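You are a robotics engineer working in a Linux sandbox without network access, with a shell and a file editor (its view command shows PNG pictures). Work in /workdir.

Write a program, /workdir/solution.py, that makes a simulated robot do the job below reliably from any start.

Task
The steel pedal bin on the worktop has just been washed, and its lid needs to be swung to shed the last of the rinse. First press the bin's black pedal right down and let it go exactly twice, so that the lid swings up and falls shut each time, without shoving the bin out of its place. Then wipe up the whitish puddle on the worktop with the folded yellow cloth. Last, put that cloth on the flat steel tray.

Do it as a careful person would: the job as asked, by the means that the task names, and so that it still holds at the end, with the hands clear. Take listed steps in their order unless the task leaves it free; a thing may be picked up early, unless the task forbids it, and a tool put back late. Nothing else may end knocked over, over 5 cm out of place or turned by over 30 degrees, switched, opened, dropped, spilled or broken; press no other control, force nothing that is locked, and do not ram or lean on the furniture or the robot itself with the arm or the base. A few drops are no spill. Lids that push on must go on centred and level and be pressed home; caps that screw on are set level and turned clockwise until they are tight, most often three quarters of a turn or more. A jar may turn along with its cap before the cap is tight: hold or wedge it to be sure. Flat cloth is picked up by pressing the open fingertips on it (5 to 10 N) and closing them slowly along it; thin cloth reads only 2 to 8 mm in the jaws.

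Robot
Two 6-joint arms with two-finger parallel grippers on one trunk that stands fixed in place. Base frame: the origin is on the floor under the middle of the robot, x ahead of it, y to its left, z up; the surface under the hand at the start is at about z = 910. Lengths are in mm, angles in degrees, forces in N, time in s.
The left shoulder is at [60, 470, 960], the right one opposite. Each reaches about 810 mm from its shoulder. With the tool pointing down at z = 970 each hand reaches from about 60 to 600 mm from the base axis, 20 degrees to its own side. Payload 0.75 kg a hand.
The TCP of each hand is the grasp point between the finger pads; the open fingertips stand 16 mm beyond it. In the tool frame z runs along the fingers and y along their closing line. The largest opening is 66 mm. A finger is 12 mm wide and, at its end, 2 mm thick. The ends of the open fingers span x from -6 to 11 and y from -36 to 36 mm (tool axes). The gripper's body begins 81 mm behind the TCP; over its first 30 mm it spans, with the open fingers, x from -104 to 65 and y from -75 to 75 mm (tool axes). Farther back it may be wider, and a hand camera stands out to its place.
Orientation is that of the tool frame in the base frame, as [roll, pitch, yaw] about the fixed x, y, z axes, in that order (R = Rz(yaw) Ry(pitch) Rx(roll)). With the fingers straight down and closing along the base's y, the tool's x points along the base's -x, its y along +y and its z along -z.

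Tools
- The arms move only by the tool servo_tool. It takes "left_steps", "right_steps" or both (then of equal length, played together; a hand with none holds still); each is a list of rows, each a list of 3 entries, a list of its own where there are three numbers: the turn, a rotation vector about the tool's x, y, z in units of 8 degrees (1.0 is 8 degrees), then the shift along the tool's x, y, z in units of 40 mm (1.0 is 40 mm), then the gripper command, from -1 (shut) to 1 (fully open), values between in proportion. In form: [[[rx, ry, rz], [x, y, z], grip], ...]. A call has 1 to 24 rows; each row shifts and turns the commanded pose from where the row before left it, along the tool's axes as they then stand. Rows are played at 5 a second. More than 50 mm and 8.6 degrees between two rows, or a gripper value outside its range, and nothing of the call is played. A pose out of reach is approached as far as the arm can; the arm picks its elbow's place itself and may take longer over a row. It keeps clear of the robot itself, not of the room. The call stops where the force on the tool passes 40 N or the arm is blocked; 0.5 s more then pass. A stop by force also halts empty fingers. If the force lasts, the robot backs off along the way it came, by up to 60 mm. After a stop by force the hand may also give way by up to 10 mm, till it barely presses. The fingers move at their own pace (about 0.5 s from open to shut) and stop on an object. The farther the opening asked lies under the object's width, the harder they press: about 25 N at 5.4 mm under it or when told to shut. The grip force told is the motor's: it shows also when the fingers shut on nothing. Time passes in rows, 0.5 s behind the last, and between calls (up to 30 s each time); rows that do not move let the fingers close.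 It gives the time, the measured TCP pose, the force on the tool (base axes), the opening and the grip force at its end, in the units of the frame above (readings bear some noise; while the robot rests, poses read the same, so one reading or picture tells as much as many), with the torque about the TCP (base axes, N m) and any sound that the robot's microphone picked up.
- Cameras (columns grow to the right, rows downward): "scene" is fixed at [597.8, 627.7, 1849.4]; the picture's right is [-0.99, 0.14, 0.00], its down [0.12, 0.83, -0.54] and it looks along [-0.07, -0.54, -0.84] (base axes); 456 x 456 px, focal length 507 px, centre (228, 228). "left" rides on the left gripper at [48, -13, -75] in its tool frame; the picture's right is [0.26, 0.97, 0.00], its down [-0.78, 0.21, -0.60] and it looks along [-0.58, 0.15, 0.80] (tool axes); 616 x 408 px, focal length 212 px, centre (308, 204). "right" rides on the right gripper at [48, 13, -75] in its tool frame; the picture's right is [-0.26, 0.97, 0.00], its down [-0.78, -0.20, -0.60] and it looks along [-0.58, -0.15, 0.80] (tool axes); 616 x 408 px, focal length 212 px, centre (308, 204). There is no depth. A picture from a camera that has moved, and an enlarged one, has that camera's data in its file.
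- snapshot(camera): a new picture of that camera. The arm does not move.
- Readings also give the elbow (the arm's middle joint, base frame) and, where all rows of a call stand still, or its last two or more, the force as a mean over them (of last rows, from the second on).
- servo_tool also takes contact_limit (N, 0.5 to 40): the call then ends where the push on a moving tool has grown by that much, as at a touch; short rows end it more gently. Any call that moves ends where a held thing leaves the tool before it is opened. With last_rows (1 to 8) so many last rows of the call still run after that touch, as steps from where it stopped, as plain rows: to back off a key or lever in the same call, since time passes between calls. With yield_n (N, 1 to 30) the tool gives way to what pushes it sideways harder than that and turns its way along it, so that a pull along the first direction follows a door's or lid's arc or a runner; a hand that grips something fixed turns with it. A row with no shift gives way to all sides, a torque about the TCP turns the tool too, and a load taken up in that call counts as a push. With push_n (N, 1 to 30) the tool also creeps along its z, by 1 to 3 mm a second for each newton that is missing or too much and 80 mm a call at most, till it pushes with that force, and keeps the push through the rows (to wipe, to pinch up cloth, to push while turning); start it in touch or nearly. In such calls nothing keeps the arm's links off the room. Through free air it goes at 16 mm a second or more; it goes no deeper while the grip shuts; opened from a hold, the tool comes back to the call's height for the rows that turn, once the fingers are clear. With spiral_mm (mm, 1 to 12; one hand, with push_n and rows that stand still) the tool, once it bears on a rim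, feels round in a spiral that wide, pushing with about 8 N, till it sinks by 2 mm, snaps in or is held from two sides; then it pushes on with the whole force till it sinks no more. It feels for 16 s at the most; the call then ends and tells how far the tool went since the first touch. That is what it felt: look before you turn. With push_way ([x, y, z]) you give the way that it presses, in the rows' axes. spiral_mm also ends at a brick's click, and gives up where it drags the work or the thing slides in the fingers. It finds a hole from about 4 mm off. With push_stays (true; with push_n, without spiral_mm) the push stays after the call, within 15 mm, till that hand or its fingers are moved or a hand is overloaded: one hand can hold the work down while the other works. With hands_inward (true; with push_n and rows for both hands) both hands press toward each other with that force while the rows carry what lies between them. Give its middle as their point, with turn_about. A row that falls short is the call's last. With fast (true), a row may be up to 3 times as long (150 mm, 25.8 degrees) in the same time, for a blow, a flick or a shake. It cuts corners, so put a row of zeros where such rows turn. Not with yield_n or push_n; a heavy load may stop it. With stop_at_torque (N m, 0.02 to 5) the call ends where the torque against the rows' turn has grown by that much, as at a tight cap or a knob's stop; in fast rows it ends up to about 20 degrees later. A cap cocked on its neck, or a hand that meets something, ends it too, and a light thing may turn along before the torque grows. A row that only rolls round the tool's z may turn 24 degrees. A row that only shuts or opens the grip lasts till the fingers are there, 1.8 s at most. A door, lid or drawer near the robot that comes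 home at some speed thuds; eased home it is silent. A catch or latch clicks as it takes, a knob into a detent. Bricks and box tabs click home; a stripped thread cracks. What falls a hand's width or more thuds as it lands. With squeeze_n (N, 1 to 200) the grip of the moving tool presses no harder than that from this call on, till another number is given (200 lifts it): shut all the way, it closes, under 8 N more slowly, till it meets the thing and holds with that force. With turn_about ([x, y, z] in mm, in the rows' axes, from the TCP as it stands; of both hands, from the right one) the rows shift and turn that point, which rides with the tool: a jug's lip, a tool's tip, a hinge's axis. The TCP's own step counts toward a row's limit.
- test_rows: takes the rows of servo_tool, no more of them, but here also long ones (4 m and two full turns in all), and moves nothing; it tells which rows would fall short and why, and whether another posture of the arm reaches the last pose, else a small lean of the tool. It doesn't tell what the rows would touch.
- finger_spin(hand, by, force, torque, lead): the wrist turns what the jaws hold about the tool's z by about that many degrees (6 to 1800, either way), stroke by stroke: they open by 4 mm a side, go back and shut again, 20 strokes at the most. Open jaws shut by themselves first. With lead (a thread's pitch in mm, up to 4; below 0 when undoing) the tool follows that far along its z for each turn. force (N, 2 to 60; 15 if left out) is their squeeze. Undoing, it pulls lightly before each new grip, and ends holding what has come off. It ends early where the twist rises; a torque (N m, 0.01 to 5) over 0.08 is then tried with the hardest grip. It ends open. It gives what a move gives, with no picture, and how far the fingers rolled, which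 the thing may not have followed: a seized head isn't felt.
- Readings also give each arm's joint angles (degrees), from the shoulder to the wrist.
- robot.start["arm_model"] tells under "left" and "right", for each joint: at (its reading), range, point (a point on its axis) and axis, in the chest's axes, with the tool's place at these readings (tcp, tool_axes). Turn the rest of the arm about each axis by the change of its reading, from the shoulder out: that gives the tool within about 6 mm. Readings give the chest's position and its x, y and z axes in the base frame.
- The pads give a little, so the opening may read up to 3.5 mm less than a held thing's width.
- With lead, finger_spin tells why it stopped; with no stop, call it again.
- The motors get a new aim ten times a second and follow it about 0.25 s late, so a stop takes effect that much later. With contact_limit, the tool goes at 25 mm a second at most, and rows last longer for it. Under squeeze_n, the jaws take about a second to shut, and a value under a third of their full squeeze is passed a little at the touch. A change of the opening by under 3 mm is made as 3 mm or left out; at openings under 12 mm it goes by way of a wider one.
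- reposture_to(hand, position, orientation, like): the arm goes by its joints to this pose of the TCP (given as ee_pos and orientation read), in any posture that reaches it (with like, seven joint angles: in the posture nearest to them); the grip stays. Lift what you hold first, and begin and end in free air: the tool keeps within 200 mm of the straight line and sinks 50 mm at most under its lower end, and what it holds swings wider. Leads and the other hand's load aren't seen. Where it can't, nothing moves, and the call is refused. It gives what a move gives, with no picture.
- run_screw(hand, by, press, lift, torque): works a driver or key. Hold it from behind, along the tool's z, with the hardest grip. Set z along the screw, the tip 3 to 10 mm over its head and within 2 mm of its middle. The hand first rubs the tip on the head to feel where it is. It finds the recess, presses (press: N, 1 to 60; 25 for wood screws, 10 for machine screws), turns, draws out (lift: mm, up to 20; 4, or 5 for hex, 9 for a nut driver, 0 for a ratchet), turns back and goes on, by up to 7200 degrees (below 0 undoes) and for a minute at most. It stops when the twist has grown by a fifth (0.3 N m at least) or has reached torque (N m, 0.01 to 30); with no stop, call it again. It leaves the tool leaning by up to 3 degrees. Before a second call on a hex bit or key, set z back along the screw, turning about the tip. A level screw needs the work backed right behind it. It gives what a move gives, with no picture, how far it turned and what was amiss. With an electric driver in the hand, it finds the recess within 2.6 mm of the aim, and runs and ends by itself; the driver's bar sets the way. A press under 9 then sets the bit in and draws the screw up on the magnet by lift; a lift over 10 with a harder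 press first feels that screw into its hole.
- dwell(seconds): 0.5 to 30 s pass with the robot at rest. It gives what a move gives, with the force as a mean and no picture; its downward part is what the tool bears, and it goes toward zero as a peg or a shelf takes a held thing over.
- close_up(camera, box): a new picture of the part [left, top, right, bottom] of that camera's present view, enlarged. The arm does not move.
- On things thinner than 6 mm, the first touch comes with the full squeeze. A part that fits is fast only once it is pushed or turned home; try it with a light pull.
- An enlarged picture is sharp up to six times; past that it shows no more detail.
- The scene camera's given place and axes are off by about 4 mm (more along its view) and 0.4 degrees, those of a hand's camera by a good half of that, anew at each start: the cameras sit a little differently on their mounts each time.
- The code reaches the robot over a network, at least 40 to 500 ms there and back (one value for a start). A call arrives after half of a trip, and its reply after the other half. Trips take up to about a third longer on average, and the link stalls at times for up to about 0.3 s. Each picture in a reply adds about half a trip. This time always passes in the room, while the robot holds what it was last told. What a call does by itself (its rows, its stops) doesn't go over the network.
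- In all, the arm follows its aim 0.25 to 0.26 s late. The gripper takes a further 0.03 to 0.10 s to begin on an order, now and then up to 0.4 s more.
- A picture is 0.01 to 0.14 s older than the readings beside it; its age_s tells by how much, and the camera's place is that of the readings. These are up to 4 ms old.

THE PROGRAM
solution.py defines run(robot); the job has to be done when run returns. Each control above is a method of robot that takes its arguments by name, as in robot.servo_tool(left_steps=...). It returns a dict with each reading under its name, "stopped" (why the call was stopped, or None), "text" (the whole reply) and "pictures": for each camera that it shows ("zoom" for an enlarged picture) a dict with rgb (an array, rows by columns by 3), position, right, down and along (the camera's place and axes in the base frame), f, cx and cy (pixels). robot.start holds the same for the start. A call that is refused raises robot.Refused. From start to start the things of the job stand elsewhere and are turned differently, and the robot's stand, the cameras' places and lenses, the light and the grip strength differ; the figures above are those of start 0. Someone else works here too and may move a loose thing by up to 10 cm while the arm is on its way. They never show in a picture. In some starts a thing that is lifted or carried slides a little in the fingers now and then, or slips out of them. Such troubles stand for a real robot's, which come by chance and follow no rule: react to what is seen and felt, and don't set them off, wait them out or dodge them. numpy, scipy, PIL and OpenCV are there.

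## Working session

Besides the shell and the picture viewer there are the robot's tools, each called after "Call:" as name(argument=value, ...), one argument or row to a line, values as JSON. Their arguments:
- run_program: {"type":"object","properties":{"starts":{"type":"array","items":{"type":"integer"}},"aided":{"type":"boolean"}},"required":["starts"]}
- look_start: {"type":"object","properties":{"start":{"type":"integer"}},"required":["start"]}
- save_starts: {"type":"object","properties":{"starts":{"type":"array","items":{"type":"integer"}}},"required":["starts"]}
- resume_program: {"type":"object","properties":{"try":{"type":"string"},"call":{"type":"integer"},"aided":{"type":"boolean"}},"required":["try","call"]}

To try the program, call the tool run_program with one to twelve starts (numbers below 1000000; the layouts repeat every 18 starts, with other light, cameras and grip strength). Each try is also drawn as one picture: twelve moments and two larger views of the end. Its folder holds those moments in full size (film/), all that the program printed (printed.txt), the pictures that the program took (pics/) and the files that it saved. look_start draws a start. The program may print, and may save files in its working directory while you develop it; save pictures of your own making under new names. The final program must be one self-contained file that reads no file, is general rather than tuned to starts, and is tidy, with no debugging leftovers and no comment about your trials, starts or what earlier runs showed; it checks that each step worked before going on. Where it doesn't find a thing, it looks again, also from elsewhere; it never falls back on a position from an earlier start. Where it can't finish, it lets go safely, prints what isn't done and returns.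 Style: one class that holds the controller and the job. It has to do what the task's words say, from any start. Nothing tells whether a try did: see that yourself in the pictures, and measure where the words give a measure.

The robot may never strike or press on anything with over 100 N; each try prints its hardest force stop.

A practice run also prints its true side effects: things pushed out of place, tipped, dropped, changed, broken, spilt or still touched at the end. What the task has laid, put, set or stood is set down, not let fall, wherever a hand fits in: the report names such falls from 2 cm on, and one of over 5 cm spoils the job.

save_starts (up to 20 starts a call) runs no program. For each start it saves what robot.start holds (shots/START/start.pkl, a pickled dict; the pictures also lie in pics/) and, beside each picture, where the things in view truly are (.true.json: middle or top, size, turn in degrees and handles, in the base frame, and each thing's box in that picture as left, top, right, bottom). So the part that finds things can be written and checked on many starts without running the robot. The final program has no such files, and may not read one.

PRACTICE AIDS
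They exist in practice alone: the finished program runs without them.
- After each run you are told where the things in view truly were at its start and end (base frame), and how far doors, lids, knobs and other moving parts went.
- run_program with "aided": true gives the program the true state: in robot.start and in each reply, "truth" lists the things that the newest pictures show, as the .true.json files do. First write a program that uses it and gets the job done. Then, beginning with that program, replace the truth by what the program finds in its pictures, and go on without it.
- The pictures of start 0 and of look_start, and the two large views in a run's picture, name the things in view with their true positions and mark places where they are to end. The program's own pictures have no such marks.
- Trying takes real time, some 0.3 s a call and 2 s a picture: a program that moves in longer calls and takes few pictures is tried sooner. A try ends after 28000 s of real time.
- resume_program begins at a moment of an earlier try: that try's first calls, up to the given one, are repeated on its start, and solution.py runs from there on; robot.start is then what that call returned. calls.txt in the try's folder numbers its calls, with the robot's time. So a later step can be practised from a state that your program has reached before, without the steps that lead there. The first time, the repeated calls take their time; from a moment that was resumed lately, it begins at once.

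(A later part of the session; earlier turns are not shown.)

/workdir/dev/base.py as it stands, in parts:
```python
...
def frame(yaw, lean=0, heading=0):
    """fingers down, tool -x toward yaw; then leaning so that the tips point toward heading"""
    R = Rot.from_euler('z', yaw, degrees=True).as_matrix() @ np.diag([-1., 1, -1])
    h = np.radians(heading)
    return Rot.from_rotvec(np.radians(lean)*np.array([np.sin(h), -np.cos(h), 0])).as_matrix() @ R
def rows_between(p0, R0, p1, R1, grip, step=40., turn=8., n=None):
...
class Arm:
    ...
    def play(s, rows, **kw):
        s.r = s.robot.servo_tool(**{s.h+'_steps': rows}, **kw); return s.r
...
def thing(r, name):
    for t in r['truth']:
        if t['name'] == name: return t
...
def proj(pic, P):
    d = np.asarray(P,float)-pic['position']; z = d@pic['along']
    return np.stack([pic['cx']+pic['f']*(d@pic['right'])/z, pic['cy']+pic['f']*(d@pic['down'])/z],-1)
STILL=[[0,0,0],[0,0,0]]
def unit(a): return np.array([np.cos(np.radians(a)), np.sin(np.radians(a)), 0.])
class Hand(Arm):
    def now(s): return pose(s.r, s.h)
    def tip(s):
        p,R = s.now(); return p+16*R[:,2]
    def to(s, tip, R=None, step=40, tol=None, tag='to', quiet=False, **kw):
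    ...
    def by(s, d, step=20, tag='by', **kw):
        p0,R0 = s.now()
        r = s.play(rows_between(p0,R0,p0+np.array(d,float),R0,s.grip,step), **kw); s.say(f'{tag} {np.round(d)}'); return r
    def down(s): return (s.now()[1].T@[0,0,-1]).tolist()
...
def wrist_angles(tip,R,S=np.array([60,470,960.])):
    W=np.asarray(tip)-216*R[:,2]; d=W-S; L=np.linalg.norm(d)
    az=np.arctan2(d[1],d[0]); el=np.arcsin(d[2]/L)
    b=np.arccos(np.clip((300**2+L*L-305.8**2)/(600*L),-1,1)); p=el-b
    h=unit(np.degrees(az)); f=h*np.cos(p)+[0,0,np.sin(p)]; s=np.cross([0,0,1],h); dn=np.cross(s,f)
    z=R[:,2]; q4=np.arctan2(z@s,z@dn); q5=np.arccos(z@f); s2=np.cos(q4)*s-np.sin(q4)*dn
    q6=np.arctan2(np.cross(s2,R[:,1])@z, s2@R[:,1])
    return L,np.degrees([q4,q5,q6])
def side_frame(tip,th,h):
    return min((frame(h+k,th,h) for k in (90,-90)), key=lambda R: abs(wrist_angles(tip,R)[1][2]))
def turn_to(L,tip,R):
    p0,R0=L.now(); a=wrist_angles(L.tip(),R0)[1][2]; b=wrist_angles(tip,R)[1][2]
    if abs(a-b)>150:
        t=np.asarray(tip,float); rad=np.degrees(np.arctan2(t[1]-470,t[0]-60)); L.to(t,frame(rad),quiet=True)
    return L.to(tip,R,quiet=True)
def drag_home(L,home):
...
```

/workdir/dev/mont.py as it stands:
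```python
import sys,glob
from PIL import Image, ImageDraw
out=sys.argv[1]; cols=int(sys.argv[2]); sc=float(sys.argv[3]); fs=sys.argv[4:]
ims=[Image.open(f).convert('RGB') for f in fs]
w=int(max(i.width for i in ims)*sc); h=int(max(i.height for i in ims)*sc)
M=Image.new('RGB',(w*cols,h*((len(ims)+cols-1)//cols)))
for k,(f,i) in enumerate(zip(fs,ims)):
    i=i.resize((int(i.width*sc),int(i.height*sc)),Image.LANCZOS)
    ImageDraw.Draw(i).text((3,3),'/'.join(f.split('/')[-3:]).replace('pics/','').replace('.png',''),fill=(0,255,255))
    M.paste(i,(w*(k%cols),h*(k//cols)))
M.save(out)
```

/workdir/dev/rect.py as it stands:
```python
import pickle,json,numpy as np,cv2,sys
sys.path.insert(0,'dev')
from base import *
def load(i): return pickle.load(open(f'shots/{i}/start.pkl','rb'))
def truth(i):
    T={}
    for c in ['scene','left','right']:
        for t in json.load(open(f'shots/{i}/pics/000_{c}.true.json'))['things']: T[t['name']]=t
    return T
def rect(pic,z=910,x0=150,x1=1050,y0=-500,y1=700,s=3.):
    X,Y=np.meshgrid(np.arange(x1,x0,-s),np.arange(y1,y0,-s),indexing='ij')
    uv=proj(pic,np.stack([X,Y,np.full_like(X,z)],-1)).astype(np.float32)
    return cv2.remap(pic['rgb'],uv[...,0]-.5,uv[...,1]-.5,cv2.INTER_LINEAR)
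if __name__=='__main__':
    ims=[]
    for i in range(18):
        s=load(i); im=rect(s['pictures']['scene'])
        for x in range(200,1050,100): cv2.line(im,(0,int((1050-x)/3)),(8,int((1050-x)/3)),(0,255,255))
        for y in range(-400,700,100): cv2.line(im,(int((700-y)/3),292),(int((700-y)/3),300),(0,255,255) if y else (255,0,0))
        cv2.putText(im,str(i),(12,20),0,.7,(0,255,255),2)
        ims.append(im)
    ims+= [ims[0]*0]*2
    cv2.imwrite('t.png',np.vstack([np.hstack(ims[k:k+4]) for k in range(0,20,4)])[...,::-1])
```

```bash
cd /workdir && ls runs/007_start2/pics/*.png | tail -5; python3 dev/mont.py t.png 3 1.0 $(ls runs/007_start2/pics/*.png | tail -5); sed -n '/^def run/,$p' runs/008*/solution.py; cut -c1-200 runs/008*/printed.txt | head -40; grep -E "====|shut|by \[ 0  0 80" runs/009*/printed.txt | cut -c1-200
```

```text
runs/007_start2/pics/055_zoom.png
runs/007_start2/pics/058_zoom.png
runs/007_start2/pics/061_zoom.png
runs/007_start2/pics/064_zoom.png
runs/007_start2/pics/066_zoom.png
def run(robot):
    L = Hand(robot,'left'); A = Hand(robot,'right')
    r = robot.start
    def view():
        robot.snapshot(camera='left')
        c=np.array(thing(L.r,'folded cleaning cloth')['centre'])
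        u,v=proj(robot.start['pictures']['scene'],c+[0,0,40]); u=int(np.clip(u,70,386)); v=int(np.clip(v,70,386))
        robot.close_up(camera='scene',box=[u-70,v-70,u+70,v+70])
    for (k, th, g) in [(0,28,12),(1,28,12)]:
        cl = thing(r,'folded cleaning cloth'); print('=====',k,th,g)
        c = np.array(cl['centre'])
        rad = np.degrees(np.arctan2(c[1]-470,c[0]-60))
        h = (cl['yaw']+90*k-rad+90)%180-90+rad
        half = [80.5,84][k]
        R = frame(h+90, th, h)
        mid = c+unit(h)*(-half-g+33*np.cos(np.radians(th)))
        L.grip=1
        L.to([mid[0],mid[1],1020],R)
        L.to([mid[0],mid[1],955],R,tol=3)
        kw = dict(push_n=6, push_way=L.down())
        L.play([STILL+[1]]*10, **kw); L.say('push')
        robot.snapshot(camera='left')
        L.play([STILL+[float(x)] for x in [.8,.6,.4,.2]], **kw); L.say('close')
        L.grip=-1
        L.play([STILL+[-1]]); L.say('shut')
        robot.snapshot(camera='left')
        for dz in (25,25,30):
            L.by([0,0,dz]+unit(h)*dz*0.2,step=8); robot.snapshot(camera='left')
        L.to([c[0]-30,c[1],1090],frame(h+90,45,h),step=20); view()
        t=c-unit(h)*55
        L.to([t[0],t[1],1000],step=15); view()
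        L.to([t[0],t[1],945],step=10); view()
        L.grip=0.2
        L.play([STILL+[float(x)] for x in [-.3,-.1,.1,.2]]); L.say('open'); view()
        L.by(-unit(h)*50,step=10); view()
        r=L.by([0,0,100]); 
===== 0 28 12
to [ 392.  243. 1020.] | t 3.2 tip [ 391.8  242.2 1017.3] [-152.5, 0.0, -92.2] F [8.0, -8.4, 5.1] w 66.0 0.1 ([455.0, 241.0, 920.0], -2.0, 0, [909.0, 931.0]) 
to [392. 243. 955.] | t 5.4 tip [392.4 244.  954.6] [-151.7, -0.1, -91.8] F [1.2, -1.7, 6.3] w 66.0 0.1 ([455.0, 241.0, 920.0], -2.0, 0, [909.0, 931.0]) 
push | t 8.2 tip [392.3 243.8 923.4] [-151.8, 0.0, -91.9] F [1.9, -2.1, 9.2] w 66.0 0.0 ([455.0, 241.0, 920.0], -2.0, 0, [909.0, 931.0]) 
close | t 10.5 tip [391.6 243.3 917.2] [-152.1, 0.0, -91.9] F [-0.9, -2.0, 6.0] w 39.7 0.1 ([456.0, 241.0, 920.0], -2.0, 0, [909.0, 931.0]) 
shut | t 16.3 tip [392.6 243.5 917.6] [-151.6, 0.1, -91.8] F [-0.1, -0.6, 7.0] w 30.1 33.5 ([460.0, 241.0, 921.0], -2.0, 0, [909.0, 933.0]) 
by [ 5. -0. 25.] | t 18.5 tip [393.8 245.3 927.2] [-153.2, 1.3, -92.1] F [-0.3, 0.0, -5.9] w 23.6 32.6 ([464.0, 243.0, 927.0], -3.0, 1, [904.0, 949.0]) 
by [ 5. -0. 25.] | t 20.6 tip [395.9 245.8 938.1] [-153.4, 1.3, -92.0] F [0.6, 0.5, 0.3] w 0.0 25.7 ([485.0, 243.0, 920.0], -1.0, 0, [909.0, 931.0]) ['stopped in row 3 (left hand): the held thing left
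by [ 6. -0. 30.] | t 22.7 tip [399.7 245.3 956.3] [-154.5, 2.1, -92.4] F [-0.6, 0.0, -9.7] w 0.0 26.0 ([485.0, 243.0, 920.0], -1.0, 0, [909.0, 931.0]) 
to [ 425.  241. 1090.] | t 25.4 tip [ 424.7  242.8 1090.1] [-135.4, -0.2, -91.6] F [1.9, 0.8, -8.6] w 0.0 25.9 ([485.0, 243.0, 920.0], -1.0, 0, [909.0, 931.0]) 
to [ 400.  243. 1000.] | t 28.4 tip [ 403.2  244.2 1014.4] [-133.6, -1.2, -91.5] F [3.0, -3.5, 4.9] w 0.0 25.2 ([485.0, 243.0, 920.0], -1.0, 0, [909.0, 931.0]) 
to [400. 243. 945.] | t 31.0 tip [401.4 240.9 973.4] [-133.8, 1.2, -94.3] F [-0.5, -1.4, 8.2] w 0.0 25.6 ([485.0, 243.0, 920.0], -1.0, 0, [909.0, 931.0]) 
open | t 33.7 tip [401.4 240.8 971.5] [-133.8, 1.3, -94.5] F [-0.8, 4.4, 3.8] w 40.0 0.1 ([485.0, 243.0, 920.0], -1.0, 0, [909.0, 931.0]) 
by [-50.   2.  -0.] | t 35.8 tip [392.6 241.4 965. ] [-134.9, 2.3, -94.7] F [11.1, -7.4, 1.6] w 40.0 0.1 ([485.0, 243.0, 920.0], -1.0, 0, [909.0, 931.0]) 
by [  0   0 100] | t 38.4 tip [ 389.8  248.  1058.1] [-135.4, 0.2, -92.2] F [0.2, 0.1, -8.8] w 40.0 0.0 ([485.0, 243.0, 920.0], -1.0, 0, [909.0, 931.0]) 
===== 1 28 12
to [ 486.  310. 1020.] | t 41.6 tip [ 483.5  309.2 1031.7] [-150.7, 0.5, 179.6] F [-16.3, 1.3, -7.1] w 66.0 0.1 ([485.0, 243.0, 920.0], -1.0, 0, [909.0, 931.0]) 
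to [486. 310. 955.] | t 44.8 tip [485.1 310.5 947.7] [-152.3, -0.6, 179.0] F [0.2, -0.6, -3.3] w 66.0 0.0 ([485.0, 243.0, 920.0], -1.0, 0, [909.0, 931.0]) 
push | t 47.6 tip [486.6 309.9 931.9] [-152.0, 0.7, 179.1] F [5.9, 2.4, 14.6] w 65.7 0.0 ([485.0, 243.0, 920.0], -1.0, 0, [909.0, 931.0]) 
close | t 49.6 tip [486.4 308.1 930.1] [-151.5, 0.7, 179.5] F [-4.3, 2.4, 6.1] w 40.0 2.0 ([485.0, 243.0, 920.0], -1.0, 0, [909.0, 931.0]) 
shut | t 55.4 tip [487.3 307.7 931.5] [-151.1, 1.0, 179.4] F [0.2, 2.1, 9.9] w 35.6 33.0 ([486.0, 241.0, 921.0], -1.0, 0, [909.0, 933.0]) 
by [-0. -5. 25.] | t 57.5 tip [485.2 305.8 942.2] [-151.8, -0.5, 179.3] F [-7.1, 1.6, 0.2] w 24.8 33.3 ([487.0, 236.0, 927.0], 1.0, 0, [909.0, 945.0]) 
by [-0. -5. 25.] | t 60.1 tip [483.4 299.1 959. ] [-152.1, -1.6, 179.2] F [-2.8, -0.2, -2.1] w 0.0 25.4 ([488.0, 217.0, 920.0], 3.0, 0, [909.0, 931.0]) ['stopped in row 4 (left hand): the held thing l
by [-0. -6. 30.] | t 62.2 tip [483.  294.8 978. ] [-152.1, -3.0, 179.3] F [-3.5, 0.7, -8.1] w 0.0 25.1 ([488.0, 217.0, 920.0], 3.0, 0, [909.0, 931.0]) 
to [ 455.  243. 1090.] | t 64.8 tip [ 455.2  243.9 1087.6] [-135.7, 0.1, 179.0] F [5.3, 0.3, -3.8] w 0.0 25.0 ([488.0, 217.0, 920.0], 3.0, 0, [909.0, 931.0]) 
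to [ 486.  298. 1000.] | t 68.0 tip [ 483.7  293.9 1020.2] [-135.0, 2.3, 178.8] F [2.8, 1.0, 5.8] w 0.0 25.6 ([488.0, 217.0, 920.0], 3.0, 0, [909.0, 931.0]) 
to [486. 298. 945.] | t 71.3 tip [487.5 296.8 945. ] [-135.0, 2.3, 178.8] F [3.8, -0.8, 6.1] w 0.0 25.2 ([488.0, 217.0, 920.0], 3.0, 0, [909.0, 931.0]) 
open | t 74.0 tip [487.4 297.3 943.5] [-135.0, 2.0, 178.9] F [-2.0, 0.5, 2.4] w 40.0 0.0 ([488.0, 217.0, 920.0], 3.0, 0, [909.0, 931.0]) 
by [ 1. 50. -0.] | t 76.7 tip [488.2 345.8 942.7] [-135.0, 2.0, 179.2] F [-2.3, -2.2, 2.8] w 40.0 0.0 ([488.0, 217.0, 920.0], 3.0, 0, [909.0, 931.0]) 
by [  0   0 100] | t 79.5 tip [ 488.6  348.1 1025.4] [-134.8, -0.3, 179.0] F [0.2, -1.1, -8.0] w 40.0 0.1 ([488.0, 217.0, 920.0], 3.0, 0, [909.0, 931.0]) 
===== side 0 th 20 sq 200 h 353.0
shut | t 22.5 tip [339.8 251.5 923.2] [159.2, 0.0, 83.1] F [-1.6, -1.1, 11.2] w 39.9 32.6 ([400.0, 243.0, 922.0], 172.0, 0, [908.0, 936.0]) 
by [ 0  0 80] | t 24.8 tip [337.3 253.  983.6] [161.7, -1.5, 83.2] F [0.8, -1.2, -9.1] w 24.4 32.8 ([398.0, 241.0, 951.0], 172.0, 40, [904.0, 999.0]) 
===== side 2 th 20 sq 200 h 171.0
shut | t 38.9 tip [452.5 232.3 930.5] [-161.2, 0.5, 81.1] F [18.4, -9.2, 11.0] w 0.0 25.6 ([381.0, 243.0, 920.0], 171.0, 0, [909.0, 931.0]) 
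by [ 0  0 80] | t 41.2 tip [ 451.   234.3 1007. ] [-161.3, 0.3, 81.1] F [-17.2, 9.9, -9.9] w 0.0 25.8 ([380.0, 243.0, 920.0], 171.0, 0, [909.0, 931.0]) 
===== side 1 th 20 sq 200 h 81.0
shut | t 59.7 tip [370.6 184.6 920.9] [159.7, 0.1, 170.6] F [4.8, -6.9, 12.5] w 44.2 33.3 ([381.0, 245.0, 921.0], 171.0, 0, [909.0, 933.0]) 
by [ 0  0 80] | t 61.9 tip [369.1 185.  978.4] [158.2, -2.5, 170.9] F [-0.4, -0.2, -8.9] w 23.8 33.1 ([380.0, 247.0, 949.0], 171.0, 31, [905.0, 993.0]) 
===== side 3 th 20 sq 200 h 261.0
shut | t 80.2 tip [398.2 301.4 925.5] [-159.5, 0.9, 171.3] F [2.3, 1.7, 12.1] w 43.7 33.1 ([384.0, 242.0, 921.0], 170.0, 0, [909.0, 934.0]) 
by [ 0  0 80] | t 82.4 tip [396.1 303.  984.4] [-160.4, -2.1, 171.0] F [1.0, -0.2, -9.1] w 21.8 33.4 ([383.0, 243.0, 950.0], 171.0, 30, [906.0, 995.0]) 
===== side 0 th 17 sq 200 h 351.0
shut | t 96.7 tip [330.4 248.9 922.4] [162.2, 0.4, 80.9] F [-2.6, 1.9, 12.3] w 46.6 33.2 ([387.0, 238.0, 921.0], 170.0, 0, [909.0, 933.0]) 
by [ 0  0 80] | t 99.0 tip [327.6 251.7 982.8] [164.8, -1.5, 80.9] F [0.5, -1.9, -8.7] w 22.7 33.4 ([388.0, 237.0, 952.0], 169.0, 38, [905.0, 998.0]) 
===== side 2 th 17 sq 200 h 169.0
shut | t 118.2 tip [442.5 225.3 925.7] [-163.2, -0.1, 79.0] F [8.4, -3.9, 13.0] w 41.2 32.9 ([385.0, 236.0, 922.0], 169.0, 0, [908.0, 937.0]) 
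by [ 0  0 80] | t 120.4 tip [441.4 226.9 998.6] [-162.4, -0.6, 78.9] F [-21.6, 12.8, -9.0] w 21.3 33.1 ([386.0, 239.0, 956.0], 170.0, 47, [901.0, 1011.0]) 
===== side 0 th 23 sq 200 h 351.0
shut | t 138.8 tip [327.9 237.5 921.7] [156.1, 0.3, 80.2] F [-0.8, -1.2, 9.7] w 39.1 32.9 ([389.0, 229.0, 921.0], 170.0, 0, [909.0, 934.0]) 
by [ 0  0 80] | t 141.0 tip [325.6 239.6 983.2] [158.5, -1.2, 80.5] F [1.1, -1.8, -10.0] w 25.1 33.0 ([386.0, 227.0, 951.0], 170.0, 41, [904.0, 998.0]) 
===== side 2 th 23 sq 200 h 169.0
shut | t 160.0 tip [438.8 217.4 929.8] [-158.1, 0.7, 78.7] F [7.4, -3.2, 4.6] w 28.8 32.8 ([376.0, 231.0, 924.0], 169.0, 0, [906.0, 942.0]) 
by [ 0  0 80] | t 162.2 tip [ 437.7  219.1 1012. ] [-158.7, 0.5, 78.7] F [-24.5, 14.7, -10.1] w 20.9 33.0 ([388.0, 234.0, 959.0], 170.0, 54, [896.0, 1022.0]) 
```

View /workdir/t.png

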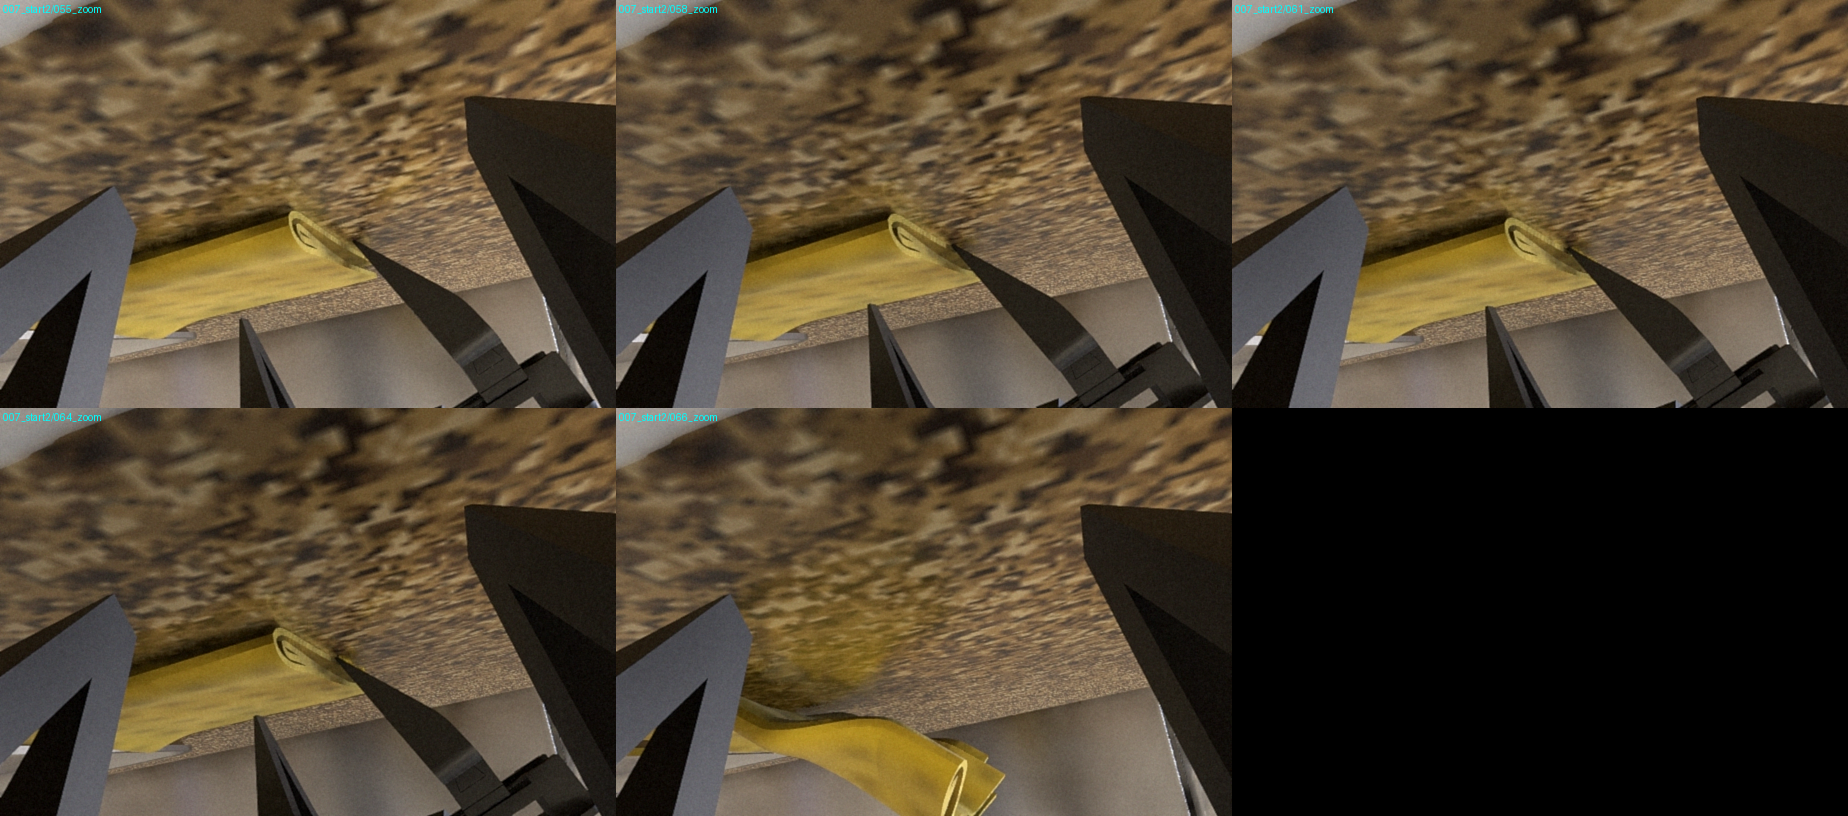

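```bash
cd /workdir && cat > dev/e2.py <<'EOF'
Hand.say=lambda s,tag: None
def trial(robot,L,name,th=17,g=6,sq=200,push=8,roll=0,sq2=None,hx=-15):
    drag_home(L,np.array([400,270]))
    cl = thing(L.r,'folded cleaning cloth'); c=np.array(cl['centre'])
    k=min(range(4),key=lambda k:abs((cl['yaw']+90*k-hx+180)%360-180)); h=cl['yaw']+90*k; half=[80.5,84][k%2]
    mid = c+unit(h)*(-half-g+33*np.cos(np.radians(th)))
    R = side_frame([mid[0],mid[1],930],th,h)
    L.grip=1
    turn_to(L,[mid[0],mid[1],1000],R)
    L.to([mid[0],mid[1],955],R,tol=3,quiet=True)
    kw = dict(push_n=push, push_way=L.down())
    L.play([STILL+[1]]*10, squeeze_n=sq, **kw); z0=L.tip()[2]
    out=[f'{name:22s} z{z0:.0f}']
    def st(tag):
        t=thing(L.r,'folded cleaning cloth'); out.append(f"{tag} w{L.r['left_gripper_width']:.0f} in{(np.array(t['centre'])-c)@unit(h):.0f} top{t['foot_top_z'][1]-L.tip()[2]:.0f}")
    L.play([STILL+[float(x)] for x in [.8,.6]], **kw)
    L.grip=-1
    L.play([STILL+[-1]],**kw); st('stall')
    if roll:
        p0,R0=L.now(); w=L.r['left_gripper_width']; sg=np.sign(R0[:,1]@unit(h))
        rv=R0.T@np.array([np.sin(np.radians(h)),-np.cos(np.radians(h)),0])*(-roll)
        n=int(abs(roll)/4)
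        L.play([[(rv/n/8).tolist(),[0,0,0],-1]]*n, turn_about=[0,float(sg*w/2),16]); st('roll')
    if sq2: L.play([STILL+[-1]]*3,squeeze_n=sq2); st('sq')
    L.by([0,0,80],step=10); st('lift')
    if L.r['left_gripper_width']>5:
        side = np.sign(R[:,0]@unit(h+90))
        L.to([mid[0],mid[1],1080],frame(h-90*side,45,h),step=20); t=thing(L.r,'folded cleaning cloth'); st('hang')
        out.append(f"low{t['foot_top_z'][0]-L.tip()[2]:.0f} c{(np.array(t['centre'])-L.tip())@unit(h):.0f}")
        if name.startswith('*'): robot.snapshot(camera='left'); robot.snapshot(camera='scene')
        L.to([mid[0]-20,mid[1],945],step=15); L.to([mid[0]-20,mid[1],945],step=15); st('down')
    L.grip=1
    L.play([STILL+[1]]*2)
    L.by(-unit(h)*30+[0,0,10]); L.to(L.tip()+[0,0,60],quiet=True); st('end')
    print(' | '.join(out))
def run(robot):
    L = Hand(robot,'left')
    trial(robot,L,'*base')
    trial(robot,L,'sq10',sq=10)
    trial(robot,L,'*th14 sq8 roll24',th=14,sq=8,push=10,roll=24,sq2=200)
    trial(robot,L,'th14 roll24',th=14,roll=24)
    trial(robot,L,'th19 roll24',th=19,roll=24)
    trial(robot,L,'th19 sq12 roll24',th=19,sq=12,push=12,roll=24,sq2=200)
    trial(robot,L,'th19 push15',th=19,push=15)
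EOF
cat dev/base.py dev/e2.py > solution.py
```

```text
(no output)
```

Call:
run_program(
  starts=[0],
  aided=true,
)

```text
start 0: the program ran to its end; ended at 222 s after 104 calls; force stops 0; side effects: none; picture: runs/011_start0/film.png
truly, at the start (base frame, mm): pedal middle [550.0, -150.0, 949.0], turned to -0.0 degrees (shut 0.0, open 6.0); folded cleaning cloth middle [476.0, 197.0, 920.0], turned -95.0 degrees; steel serving tray middle [747.0, 191.0, 919.0], turned -169.0 degrees; microwave door middle [528.0, -913.0, 1064.0], turned to 0.0 degrees (shut 0.0, open 100.0); cutlery drawer middle [553.0, -776.0, 757.0], slid to 0.0 (shut 0.0, open 360.0)
truly, at the end (base frame, mm): pedal middle [550.0, -150.0, 949.0], turned to -0.0 degrees (shut 0.0, open 6.0); folded cleaning cloth middle [410.0, 235.0, 920.0], turned -143.0 degrees; steel serving tray middle [747.0, 191.0, 919.0], turned -169.0 degrees; microwave door middle [528.0, -913.0, 1064.0], turned to 0.0 degrees (shut 0.0, open 100.0); towel drawer middle [453.0, 400.0, 757.0], slid to 0.0 (shut 0.0, open 360.0); cutlery drawer middle [553.0, -776.0, 757.0], slid to 0.0 (shut 0.0, open 360.0)
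truly, parts that move: pedal turns from 0 (shut) to 6 (open) degrees: -0 at the start, -0 to -0 on the way, -0 at the end; microwave door turns from 0 (shut) to 100 (open) degrees: 0 at the start, 0 to 0 on the way, 0 at the end; cutlery drawer slides from 0 (shut) to 360 (open) mm: 0 at the start, 0 to 0 on the way, 0 at the end; towel drawer slides from 0 (shut) to 360 (open) mm: 0 at the start, 0 to 0 on the way, 0 at the end; gadget drawer slides from 0 (shut) to 360 (open) mm: 0 at the start, 0 to 0 on the way, 0 at the end
*base                  z921 | stall w45 in8 top11 | lift w0 in20 top-53 | end w66 in20 top-123
sq10                   z922 | stall w56 in3 top10 | lift w21 in4 top-51 | hang w0 in4 top-156 | low-178 c63 | down w0 in4 top-14 | end w66 in4 top-72
*th14 sq8 roll24       z922 | stall w58 in2 top27 | roll w55 in-1 top15 | sq w53 in-1 top16 | lift w0 in-6 top-62 | end w66 in-6 top-129
th14 roll24            z923 | stall w45 in7 top8 | roll w40 in6 top15 | lift w0 in12 top-66 | end w66 in12 top-134
th19 roll24            z922 | stall w44 in6 top10 | roll w38 in6 top17 | lift w0 in1 top-64 | end w66 in1 top-134
th19 sq12 roll24       z923 | stall w53 in1 top9 | roll w53 in-3 top18 | sq w51 in-3 top17 | lift w0 in3 top-61 | end w66 in3 top-132
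th19 push15            z923 | stall w53 in3 top10 | lift w0 in30 top-46 | end w66 in30 top-115
```

View /workdir/t.png

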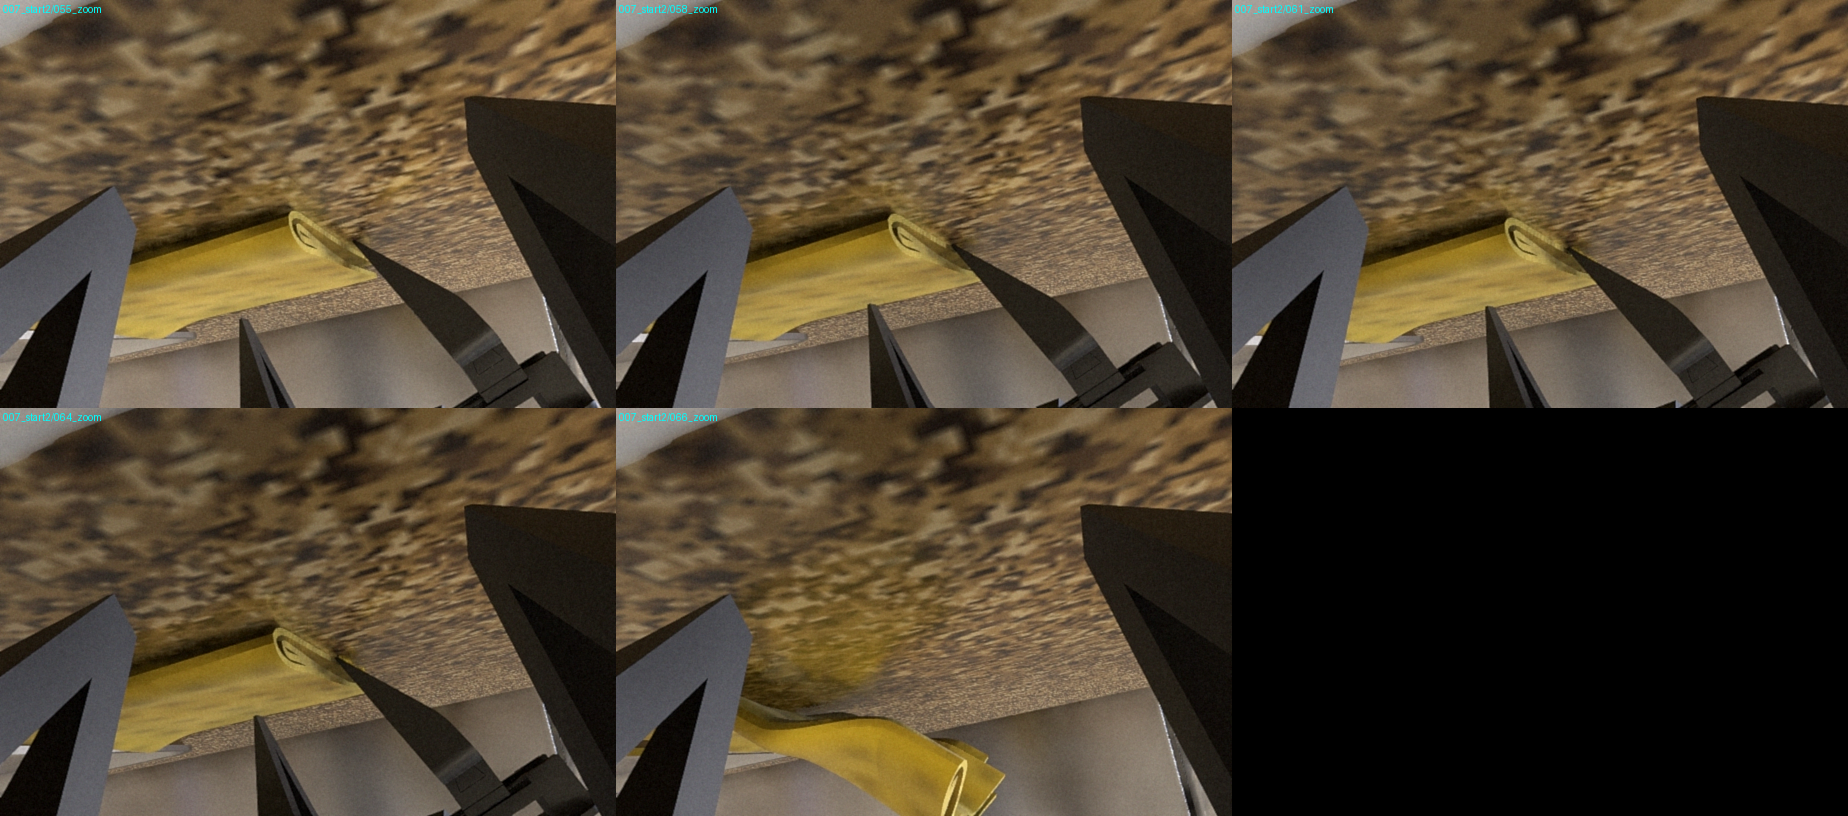

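```bash
cd /workdir && python3 - <<'EOF'
import cv2,numpy as np
ims=[]
for i in (0,2,12,13,8,16):
    im=cv2.imread(f'shots/{i}/pics/000_scene.png'); ims.append(im)
cv2.imwrite('t.png',np.vstack([np.hstack(ims[:3]),np.hstack(ims[3:])]))
EOF
```

```text
(no output)
```

View /workdir/t.png

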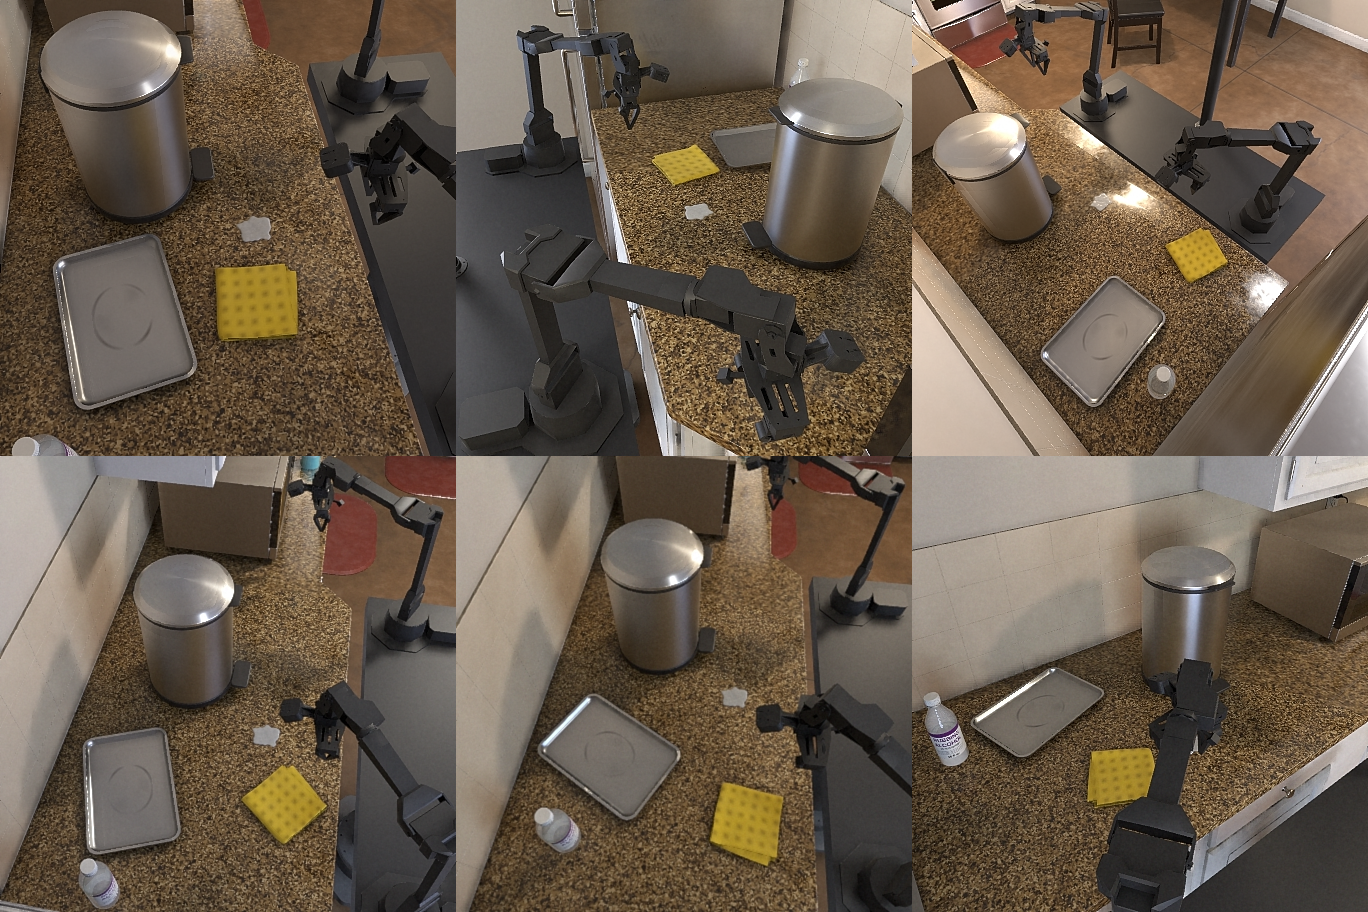

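```bash
cd /workdir && python3 - <<'EOF'
import sys; sys.path.insert(0,'dev')
from rect import *
def ray(i,u,v):
    p=load(i)['pictures']['scene']; d=np.array(p['along'])+np.array(p['right'])*(u-p['cx'])/p['f']+np.array(p['down'])*(v-p['cy'])/p['f']
    return np.array(p['position']),d/np.linalg.norm(d)
def tri(L):
    A=np.zeros((3,3));b=np.zeros(3)
    for a in L:
        o,d=ray(*a); M=np.eye(3)-np.outer(d,d); A+=M;b+=M@o
    X=np.linalg.solve(A,b); print(X.round(),[np.linalg.norm(np.cross(X-ray(*a)[0],ray(*a)[1])).round() for a in L])
tri([(0,308,64),(13,367,142),(8,354,122),(12,146,106)])
tri([(12,371,262),(2,124,138)])
for i in range(18):
    s=load(i); print(i,np.round(s['pictures']['scene']['position']),round(s['pictures']['scene']['f']),s['chest position'],s['left_ee_pos'])
EOF
```

```text
[ 180. -613.  810.] [np.float64(10.0), np.float64(5.0), np.float64(9.0), np.float64(4.0)]
[167. 643. 811.] [np.float64(30.0), np.float64(30.0)]
0 [ 598.  628. 1849.] 507 [-0.1, 0.0, 959.9] [261.8, 124.9, 1110.1]
1 [-474.  605. 1913.] 469 [0.1, -0.2, 960.0] [309.6, 281.4, 1111.6]
2 [ 157. -992. 1712.] 477 [-0.1, 0.0, 959.8] [311.9, 168.1, 1110.9]
3 [ 270.  773. 2194.] 589 [0.1, -0.0, 960.1] [293.6, 198.6, 1111.4]
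4 [ 583.  534. 1973.] 421 [-0.1, -0.1, 959.8] [304.9, 181.5, 1110.7]
5 [ 156. -762. 1818.] 626 [0.2, -0.2, 960.1] [298.5, 190.6, 1133.9]
6 [ 120. -952. 1805.] 456 [-0.0, 0.1, 960.2] [273.3, 97.8, 1109.7]
7 [ -116. -1160.  1875.] 626 [-0.1, -0.0, 960.0] [296.9, 193.8, 1111.5]
8 [ 533.  638. 1924.] 406 [-0.1, -0.3, 960.1] [321.5, 268.3, 1136.6]
9 [ 659.  762. 2287.] 615 [0.0, -0.1, 960.0] [309.0, 174.2, 1111.1]
10 [ 388.  938. 2108.] 626 [0.0, 0.0, 960.0] [319.6, 271.0, 1111.5]
11 [ -185. -1528.  2060.] 626 [-0.1, -0.1, 959.9] [290.1, 203.6, 1110.8]
12 [ 878.  653. 1934.] 338 [-0.1, 0.2, 959.9] [312.3, 279.0, 1111.7]
13 [ 420.  876. 2247.] 559 [0.0, 0.0, 960.1] [301.2, 185.6, 1111.3]
14 [  98. -876. 1879.] 445 [-0.1, 0.0, 959.9] [309.1, 172.9, 1111.1]
15 [  133. -1099.  2115.] 610 [0.1, -0.0, 959.9] [331.8, 254.4, 1111.5]
16 [-101.  578. 1725.] 424 [-0.1, 0.1, 960.0] [299.9, 188.7, 1111.3]
17 [ 530.  586. 1949.] 447 [-0.1, -0.2, 959.9] [287.5, 207.7, 1110.9]
```

```bash
cd /workdir && python3 - <<'EOF'
import sys; sys.path.insert(0,'dev')
from rect import *
def ray(i,u,v):
    p=load(i)['pictures']['scene']; d=np.array(p['along'])+np.array(p['right'])*(u-p['cx'])/p['f']+np.array(p['down'])*(v-p['cy'])/p['f']
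    return np.array(p['position']),d/np.linalg.norm(d)
o,d=ray(12,297,122); print('pole',o+d*(810-o[2])/d[2])
m=load(0)['arm_model']['left']
print(m.keys() if hasattr(m,'keys') else type(m))
print(m)
for y in (0,80,160):
  for h in (0,-20,-35):
    for th in (55,70):
        t=[238,y,925]
        print(y,h,th,[ (round(wrist_angles(t,frame(h+k,th,h))[0]),wrist_angles(t,frame(h+k,th,h))[1].round().tolist()) for k in (90,-90)])
EOF
```

```text
pole [-254.96958955   -3.61788991  810.        ]
dict_keys(['at', 'range', 'point', 'axis', 'slides', 'tcp', 'tool_axes'])
{'at': [59.65, 9.67, 0.0, 67.95, 0.08, 103.04, 59.53], 'range': [[-175.0, 175.0], [-104.0, 70.0], [0.0, 0.0], [2.0, 178.0], [-175.0, 175.0], [-105.0, 126.0], [-175.0, 175.0]], 'point': [[60.0, 470.0, -48.0], [60.0, 470.0, 0.0], [60.0, 470.0, 0.0], [115.1, 375.8, 285.7], [213.8, 207.3, 328.6], [263.2, 123.0, 350.0], [262.4, 123.9, 245.3]], 'axis': [[0.0, 0.0, -1.0], [0.863, 0.5052, 0.0], [0.0, 0.0, 0.0], [0.863, 0.5052, 0.0], [-0.4935, 0.8429, -0.2144], [0.8631, 0.505, -0.0013], [0.007, -0.0093, 0.9999]], 'slides': [False, False, False, False, False, False, False], 'tcp': [261.8, 124.8, 150.3], 'tool_axes': [[-1.0, 0.0017, 0.0062], [0.0017, 1.0, 0.0093], [-0.0062, 0.0093, -0.9999]]}
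0 0 55 [(478, [58.0, 75.0, 157.0]), (478, [58.0, 75.0, -23.0])]
0 0 70 [(472, [72.0, 81.0, 146.0]), (472, [72.0, 81.0, -34.0])]
0 -20 55 [(419, [68.0, 55.0, 159.0]), (419, [68.0, 55.0, -21.0])]
0 -20 70 [(403, [87.0, 63.0, 141.0]), (403, [87.0, 63.0, -39.0])]
0 -35 55 [(381, [79.0, 40.0, 160.0]), (381, [79.0, 40.0, -20.0])]
0 -35 70 [(356, [105.0, 51.0, 133.0]), (356, [105.0, 51.0, -47.0])]
80 0 55 [(400, [61.0, 70.0, 149.0]), (400, [61.0, 70.0, -31.0])]
80 0 70 [(393, [73.0, 79.0, 136.0]), (393, [73.0, 79.0, -44.0])]
80 -20 55 [(341, [73.0, 52.0, 151.0]), (341, [73.0, 52.0, -29.0])]
80 -20 70 [(323, [91.0, 64.0, 131.0]), (323, [91.0, 64.0, -49.0])]
80 -35 55 [(304, [87.0, 38.0, 152.0]), (304, [87.0, 38.0, -28.0])]
80 -35 70 [(277, [111.0, 53.0, 124.0]), (277, [111.0, 53.0, -56.0])]
160 0 55 [(322, [63.0, 67.0, 143.0]), (322, [63.0, 67.0, -37.0])]
160 0 70 [(313, [74.0, 77.0, 128.0]), (313, [74.0, 77.0, -52.0])]
160 -20 55 [(265, [77.0, 51.0, 146.0]), (265, [77.0, 51.0, -34.0])]
160 -20 70 [(244, [93.0, 64.0, 124.0]), (244, [93.0, 64.0, -56.0])]
160 -35 55 [(229, [91.0, 36.0, 147.0]), (229, [91.0, 36.0, -33.0])]
160 -35 70 [(198, [115.0, 54.0, 118.0]), (198, [115.0, 54.0, -62.0])]
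```

```bash
cd /workdir && cat > dev/e3.py <<'EOF'
def zoom(robot, P, size=170):
    pic = robot.start['pictures']['scene']; u = proj(pic,P); d = size*pic['f']/np.linalg.norm(np.array(P)-pic['position'])
    box = np.clip([u[0]-d,u[1]-d,u[0]+d,u[1]+d],0,456).astype(int).tolist()
    return robot.close_up(camera='scene', box=box)
def say(s,tag):
    r=s.r; t=thing(r,'folded cleaning cloth')
    print(f"{tag[:18]:18s} t{r['t']:.0f} tip{s.tip().round()} F{np.round(r['left_force'])} w{r['left_gripper_width']:.0f}", t and (t['centre'],t['yaw'],t['foot_top_z']), r['stopped'] or '')
Hand.say=say
def run(robot):
    L = Hand(robot,'left')
    cl=thing(L.r,'folded cleaning cloth'); c = np.array(cl['centre']); tr = thing(L.r,'steel serving tray'); ped=np.array(thing(L.r,'pedal')['centre'])
    edge=ped[0]-310
    twist=-((cl['yaw']+45)%90-45)
    rad=np.degrees(np.arctan2(c[1]-470,c[0]-60)); L.grip=1
    turn_to(L,[c[0],c[1],990],frame(rad,15,rad)); L.to([c[0],c[1],942],quiet=True)
    L.play([STILL+[1]]*5,push_n=6,push_way=L.down()); L.say('press')
    def drag(P,turn=0):
        p0,R0=L.now(); t=L.tip(); R1=Rot.from_euler('z',turn,degrees=True).as_matrix()@R0
        L.play(rows_between(p0,R0,np.array([P[0],P[1],t[2]])-16*R1[:,2],R1,L.grip,12,4),push_n=6,push_way=L.down()); L.say(f'drag {turn}')
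    drag([390,100],twist)
    cl=thing(L.r,'folded cleaning cloth'); off=L.tip()-cl['centre']
    drag([edge+83-35+off[0],80],-((cl['yaw']+45)%90-45))
    L.to(L.tip()+[0,0,80],quiet=True,tol=15); robot.snapshot(camera='left'); zoom(robot,[edge,80,910])
    c=np.array(thing(L.r,'folded cleaning cloth')['centre'])
    R=frame(-90,65,0)
    L.to([edge-60,c[1],1010],R); L.to([edge-60,c[1],945],R,tol=4); robot.snapshot(camera='left')
    L.to([edge-4,c[1],926],R,step=15,tol=3); robot.snapshot(camera='left'); zoom(robot,[edge,80,910])
    L.grip=-1
    L.play([STILL+[-1]]*2); L.say('shut'); robot.snapshot(camera='left')
    L.by([20,0,40],step=10); zoom(robot,[edge+60,80,950])
    L.to([edge+60,c[1]+40,1050],R,step=15); robot.snapshot(camera='left'); zoom(robot,[edge+100,100,1000])
    T=np.array(tr['centre']); rt=np.degrees(np.arctan2(T[1]-470,T[0]-60))
    h2 = min((tr['yaw']+90*k for k in range(-4,4)), key=lambda a:abs(a-rt)); h2=np.clip(h2,rt-25,rt+25)
    R2 = frame(h2-90,50,h2); P = T-unit(h2)*50
    L.to([450,200,1060],R2,step=20); robot.snapshot(camera='left')
    L.to([P[0],P[1],1040],R2,step=20); robot.snapshot(camera='left'); zoom(robot,T+[0,0,60])
    L.to([P[0],P[1],990],R2,step=10); zoom(robot,T+[0,0,30])
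    L.to([P[0],P[1],955],R2,step=10); robot.snapshot(camera='left'); zoom(robot,T+[0,0,30])
    L.grip=0.2
    L.play([STILL+[.2]]*3); L.say('open')
    L.by(-L.now()[1][:,2]*70,step=10); L.by([0,0,60]); zoom(robot,T+[0,0,30])
EOF
cat dev/base.py dev/e3.py > solution.py
```

```text
(no output)
```

Call:
run_program(
  starts=[13],
  aided=true,
)

```text
start 13: the program ran to its end; ended at 39 s after 38 calls; force stops 0; side effects: none; picture: runs/012_start13/film.png
truly, at the start (base frame, mm): pedal middle [550.0, -100.0, 949.0], turned to -0.0 degrees (shut 0.0, open 6.0); folded cleaning cloth middle [376.0, 260.0, 920.0], turned -41.0 degrees; steel serving tray middle [777.0, 293.0, 919.0], turned 21.0 degrees; microwave door middle [527.0, -864.0, 1064.0], turned to 0.0 degrees (shut 0.0, open 100.0); cutlery drawer middle [553.0, -726.0, 757.0], slid to 0.0 (shut 0.0, open 360.0)
truly, at the end (base frame, mm): pedal middle [550.0, -100.0, 949.0], turned to -0.0 degrees (shut 0.0, open 6.0); folded cleaning cloth middle [763.0, 289.0, 932.0], turned 1.0 degrees; steel serving tray middle [777.0, 293.0, 919.0], turned 21.0 degrees; microwave door middle [527.0, -864.0, 1064.0], turned to 0.0 degrees (shut 0.0, open 100.0); rubbing alcohol bottle cap middle [760.0, 560.0, 1103.0], turned -95.0 degrees; rubbing alcohol bottle middle [760.0, 560.0, 1009.0], turned -95.0 degrees; cutlery drawer middle [553.0, -726.0, 757.0], slid to 0.0 (shut 0.0, open 360.0); pedal bin middle [700.0, -100.0, 1082.0], turned -90.0 degrees; pedal bin lid middle [699.0, -100.0, 1273.0], turned to -0.0 degrees (shut 0.0, open 94.0)
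truly, parts that move: pedal turns from 0 (shut) to 6 (open) degrees: -0 at the start, -0 to -0 on the way, -0 at the end; microwave door turns from 0 (shut) to 100 (open) degrees: 0 at the start, 0 to 0 on the way, 0 at the end; cutlery drawer slides from 0 (shut) to 360 (open) mm: 0 at the start, 0 to 0 on the way, 0 at the end; gadget drawer slides from 0 (shut) to 360 (open) mm: 0 at the start, 0 to 0 on the way, 0 at the end; pedal bin lid turns from 0 (shut) to 94 (open) degrees: -0 at the start, -0 to -0 on the way, -0 at the end
press              t4 tip[376. 261. 939.] F[ 1. -1.  7.] w66 ([376.0, 260.0, 920.0], -41.0, [909.0, 931.0]) 
drag 41.0          t8 tip[393. 103. 934.] F[-10.  14.   6.] w65 ([395.0, 117.0, 920.0], -6.0, [908.0, 932.0]) 
drag 6.0           t10 tip[292.  77. 934.] F[ 10. -14.   7.] w66 ([303.0, 91.0, 920.0], -8.0, [909.0, 931.0]) 
to [ 180.   92. 10 t16 tip[ 181.   92. 1017.] F[ -3. -16.  -3.] w66 ([302.0, 92.0, 920.0], -9.0, [909.0, 931.0]) 
to [180.  92. 945. t17 tip[180.  93. 942.] F[ 2. 12.  2.] w66 ([302.0, 92.0, 920.0], -9.0, [909.0, 931.0]) 
to [236.  92. 926. t20 tip[237.  92. 924.] F[-1. -5.  4.] w66 ([302.0, 92.0, 920.0], -9.0, [909.0, 931.0]) 
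shut               t21 tip[238.  92. 923.] F[-0.  0.  3.] w22 ([306.0, 91.0, 925.0], -9.0, [905.0, 944.0]) 
by [20  0 40]      t23 tip[257.  95. 950.] F[-1.  2. -9.] w22 ([323.0, 91.0, 937.0], -9.0, [905.0, 969.0]) 
to [ 300.  132. 10 t25 tip[ 300.  133. 1049.] F[-1. -1. -8.] w22 ([326.0, 131.0, 992.0], -14.0, [918.0, 1066.0]) 
to [ 450.  200. 10 t27 tip[ 448.  203. 1069.] F[-10.  12.  -4.] w22 ([467.0, 202.0, 1008.0], -17.0, [924.0, 1091.0]) 
to [ 728.  283. 10 t31 tip[ 729.  281. 1038.] F[-27.  12.  -8.] w22 ([746.0, 277.0, 976.0], -74.0, [895.0, 1057.0]) 
to [728. 283. 990. t33 tip[731. 281. 965.] F[ 31. -15.   2.] w22 ([766.0, 287.0, 946.0], 1.0, [904.0, 987.0]) 
to [728. 283. 955. t34 tip[728. 284. 963.] F[ 22. -11.   2.] w22 ([765.0, 289.0, 944.0], 1.0, [905.0, 984.0]) 
open               t36 tip[728. 284. 963.] F[-2.  1. -4.] w40 ([764.0, 290.0, 940.0], 1.0, [911.0, 968.0]) 
by [-53. -11.  45. t38 tip[ 678.  275. 1003.] F[ 23. -10.   0.] w40 ([763.0, 289.0, 932.0], 1.0, [906.0, 957.0]) 
by [ 0  0 60]      t39 tip[ 675.  277. 1057.] F[ 1.  1. -8.] w40 ([763.0, 289.0, 932.0], 1.0, [906.0, 957.0])
```

```bash
cd /workdir && python3 dev/mont.py t.png 4 0.62 $(ls runs/012_start13/pics/*.png | grep -v /000)
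```

```text
(no output)
```

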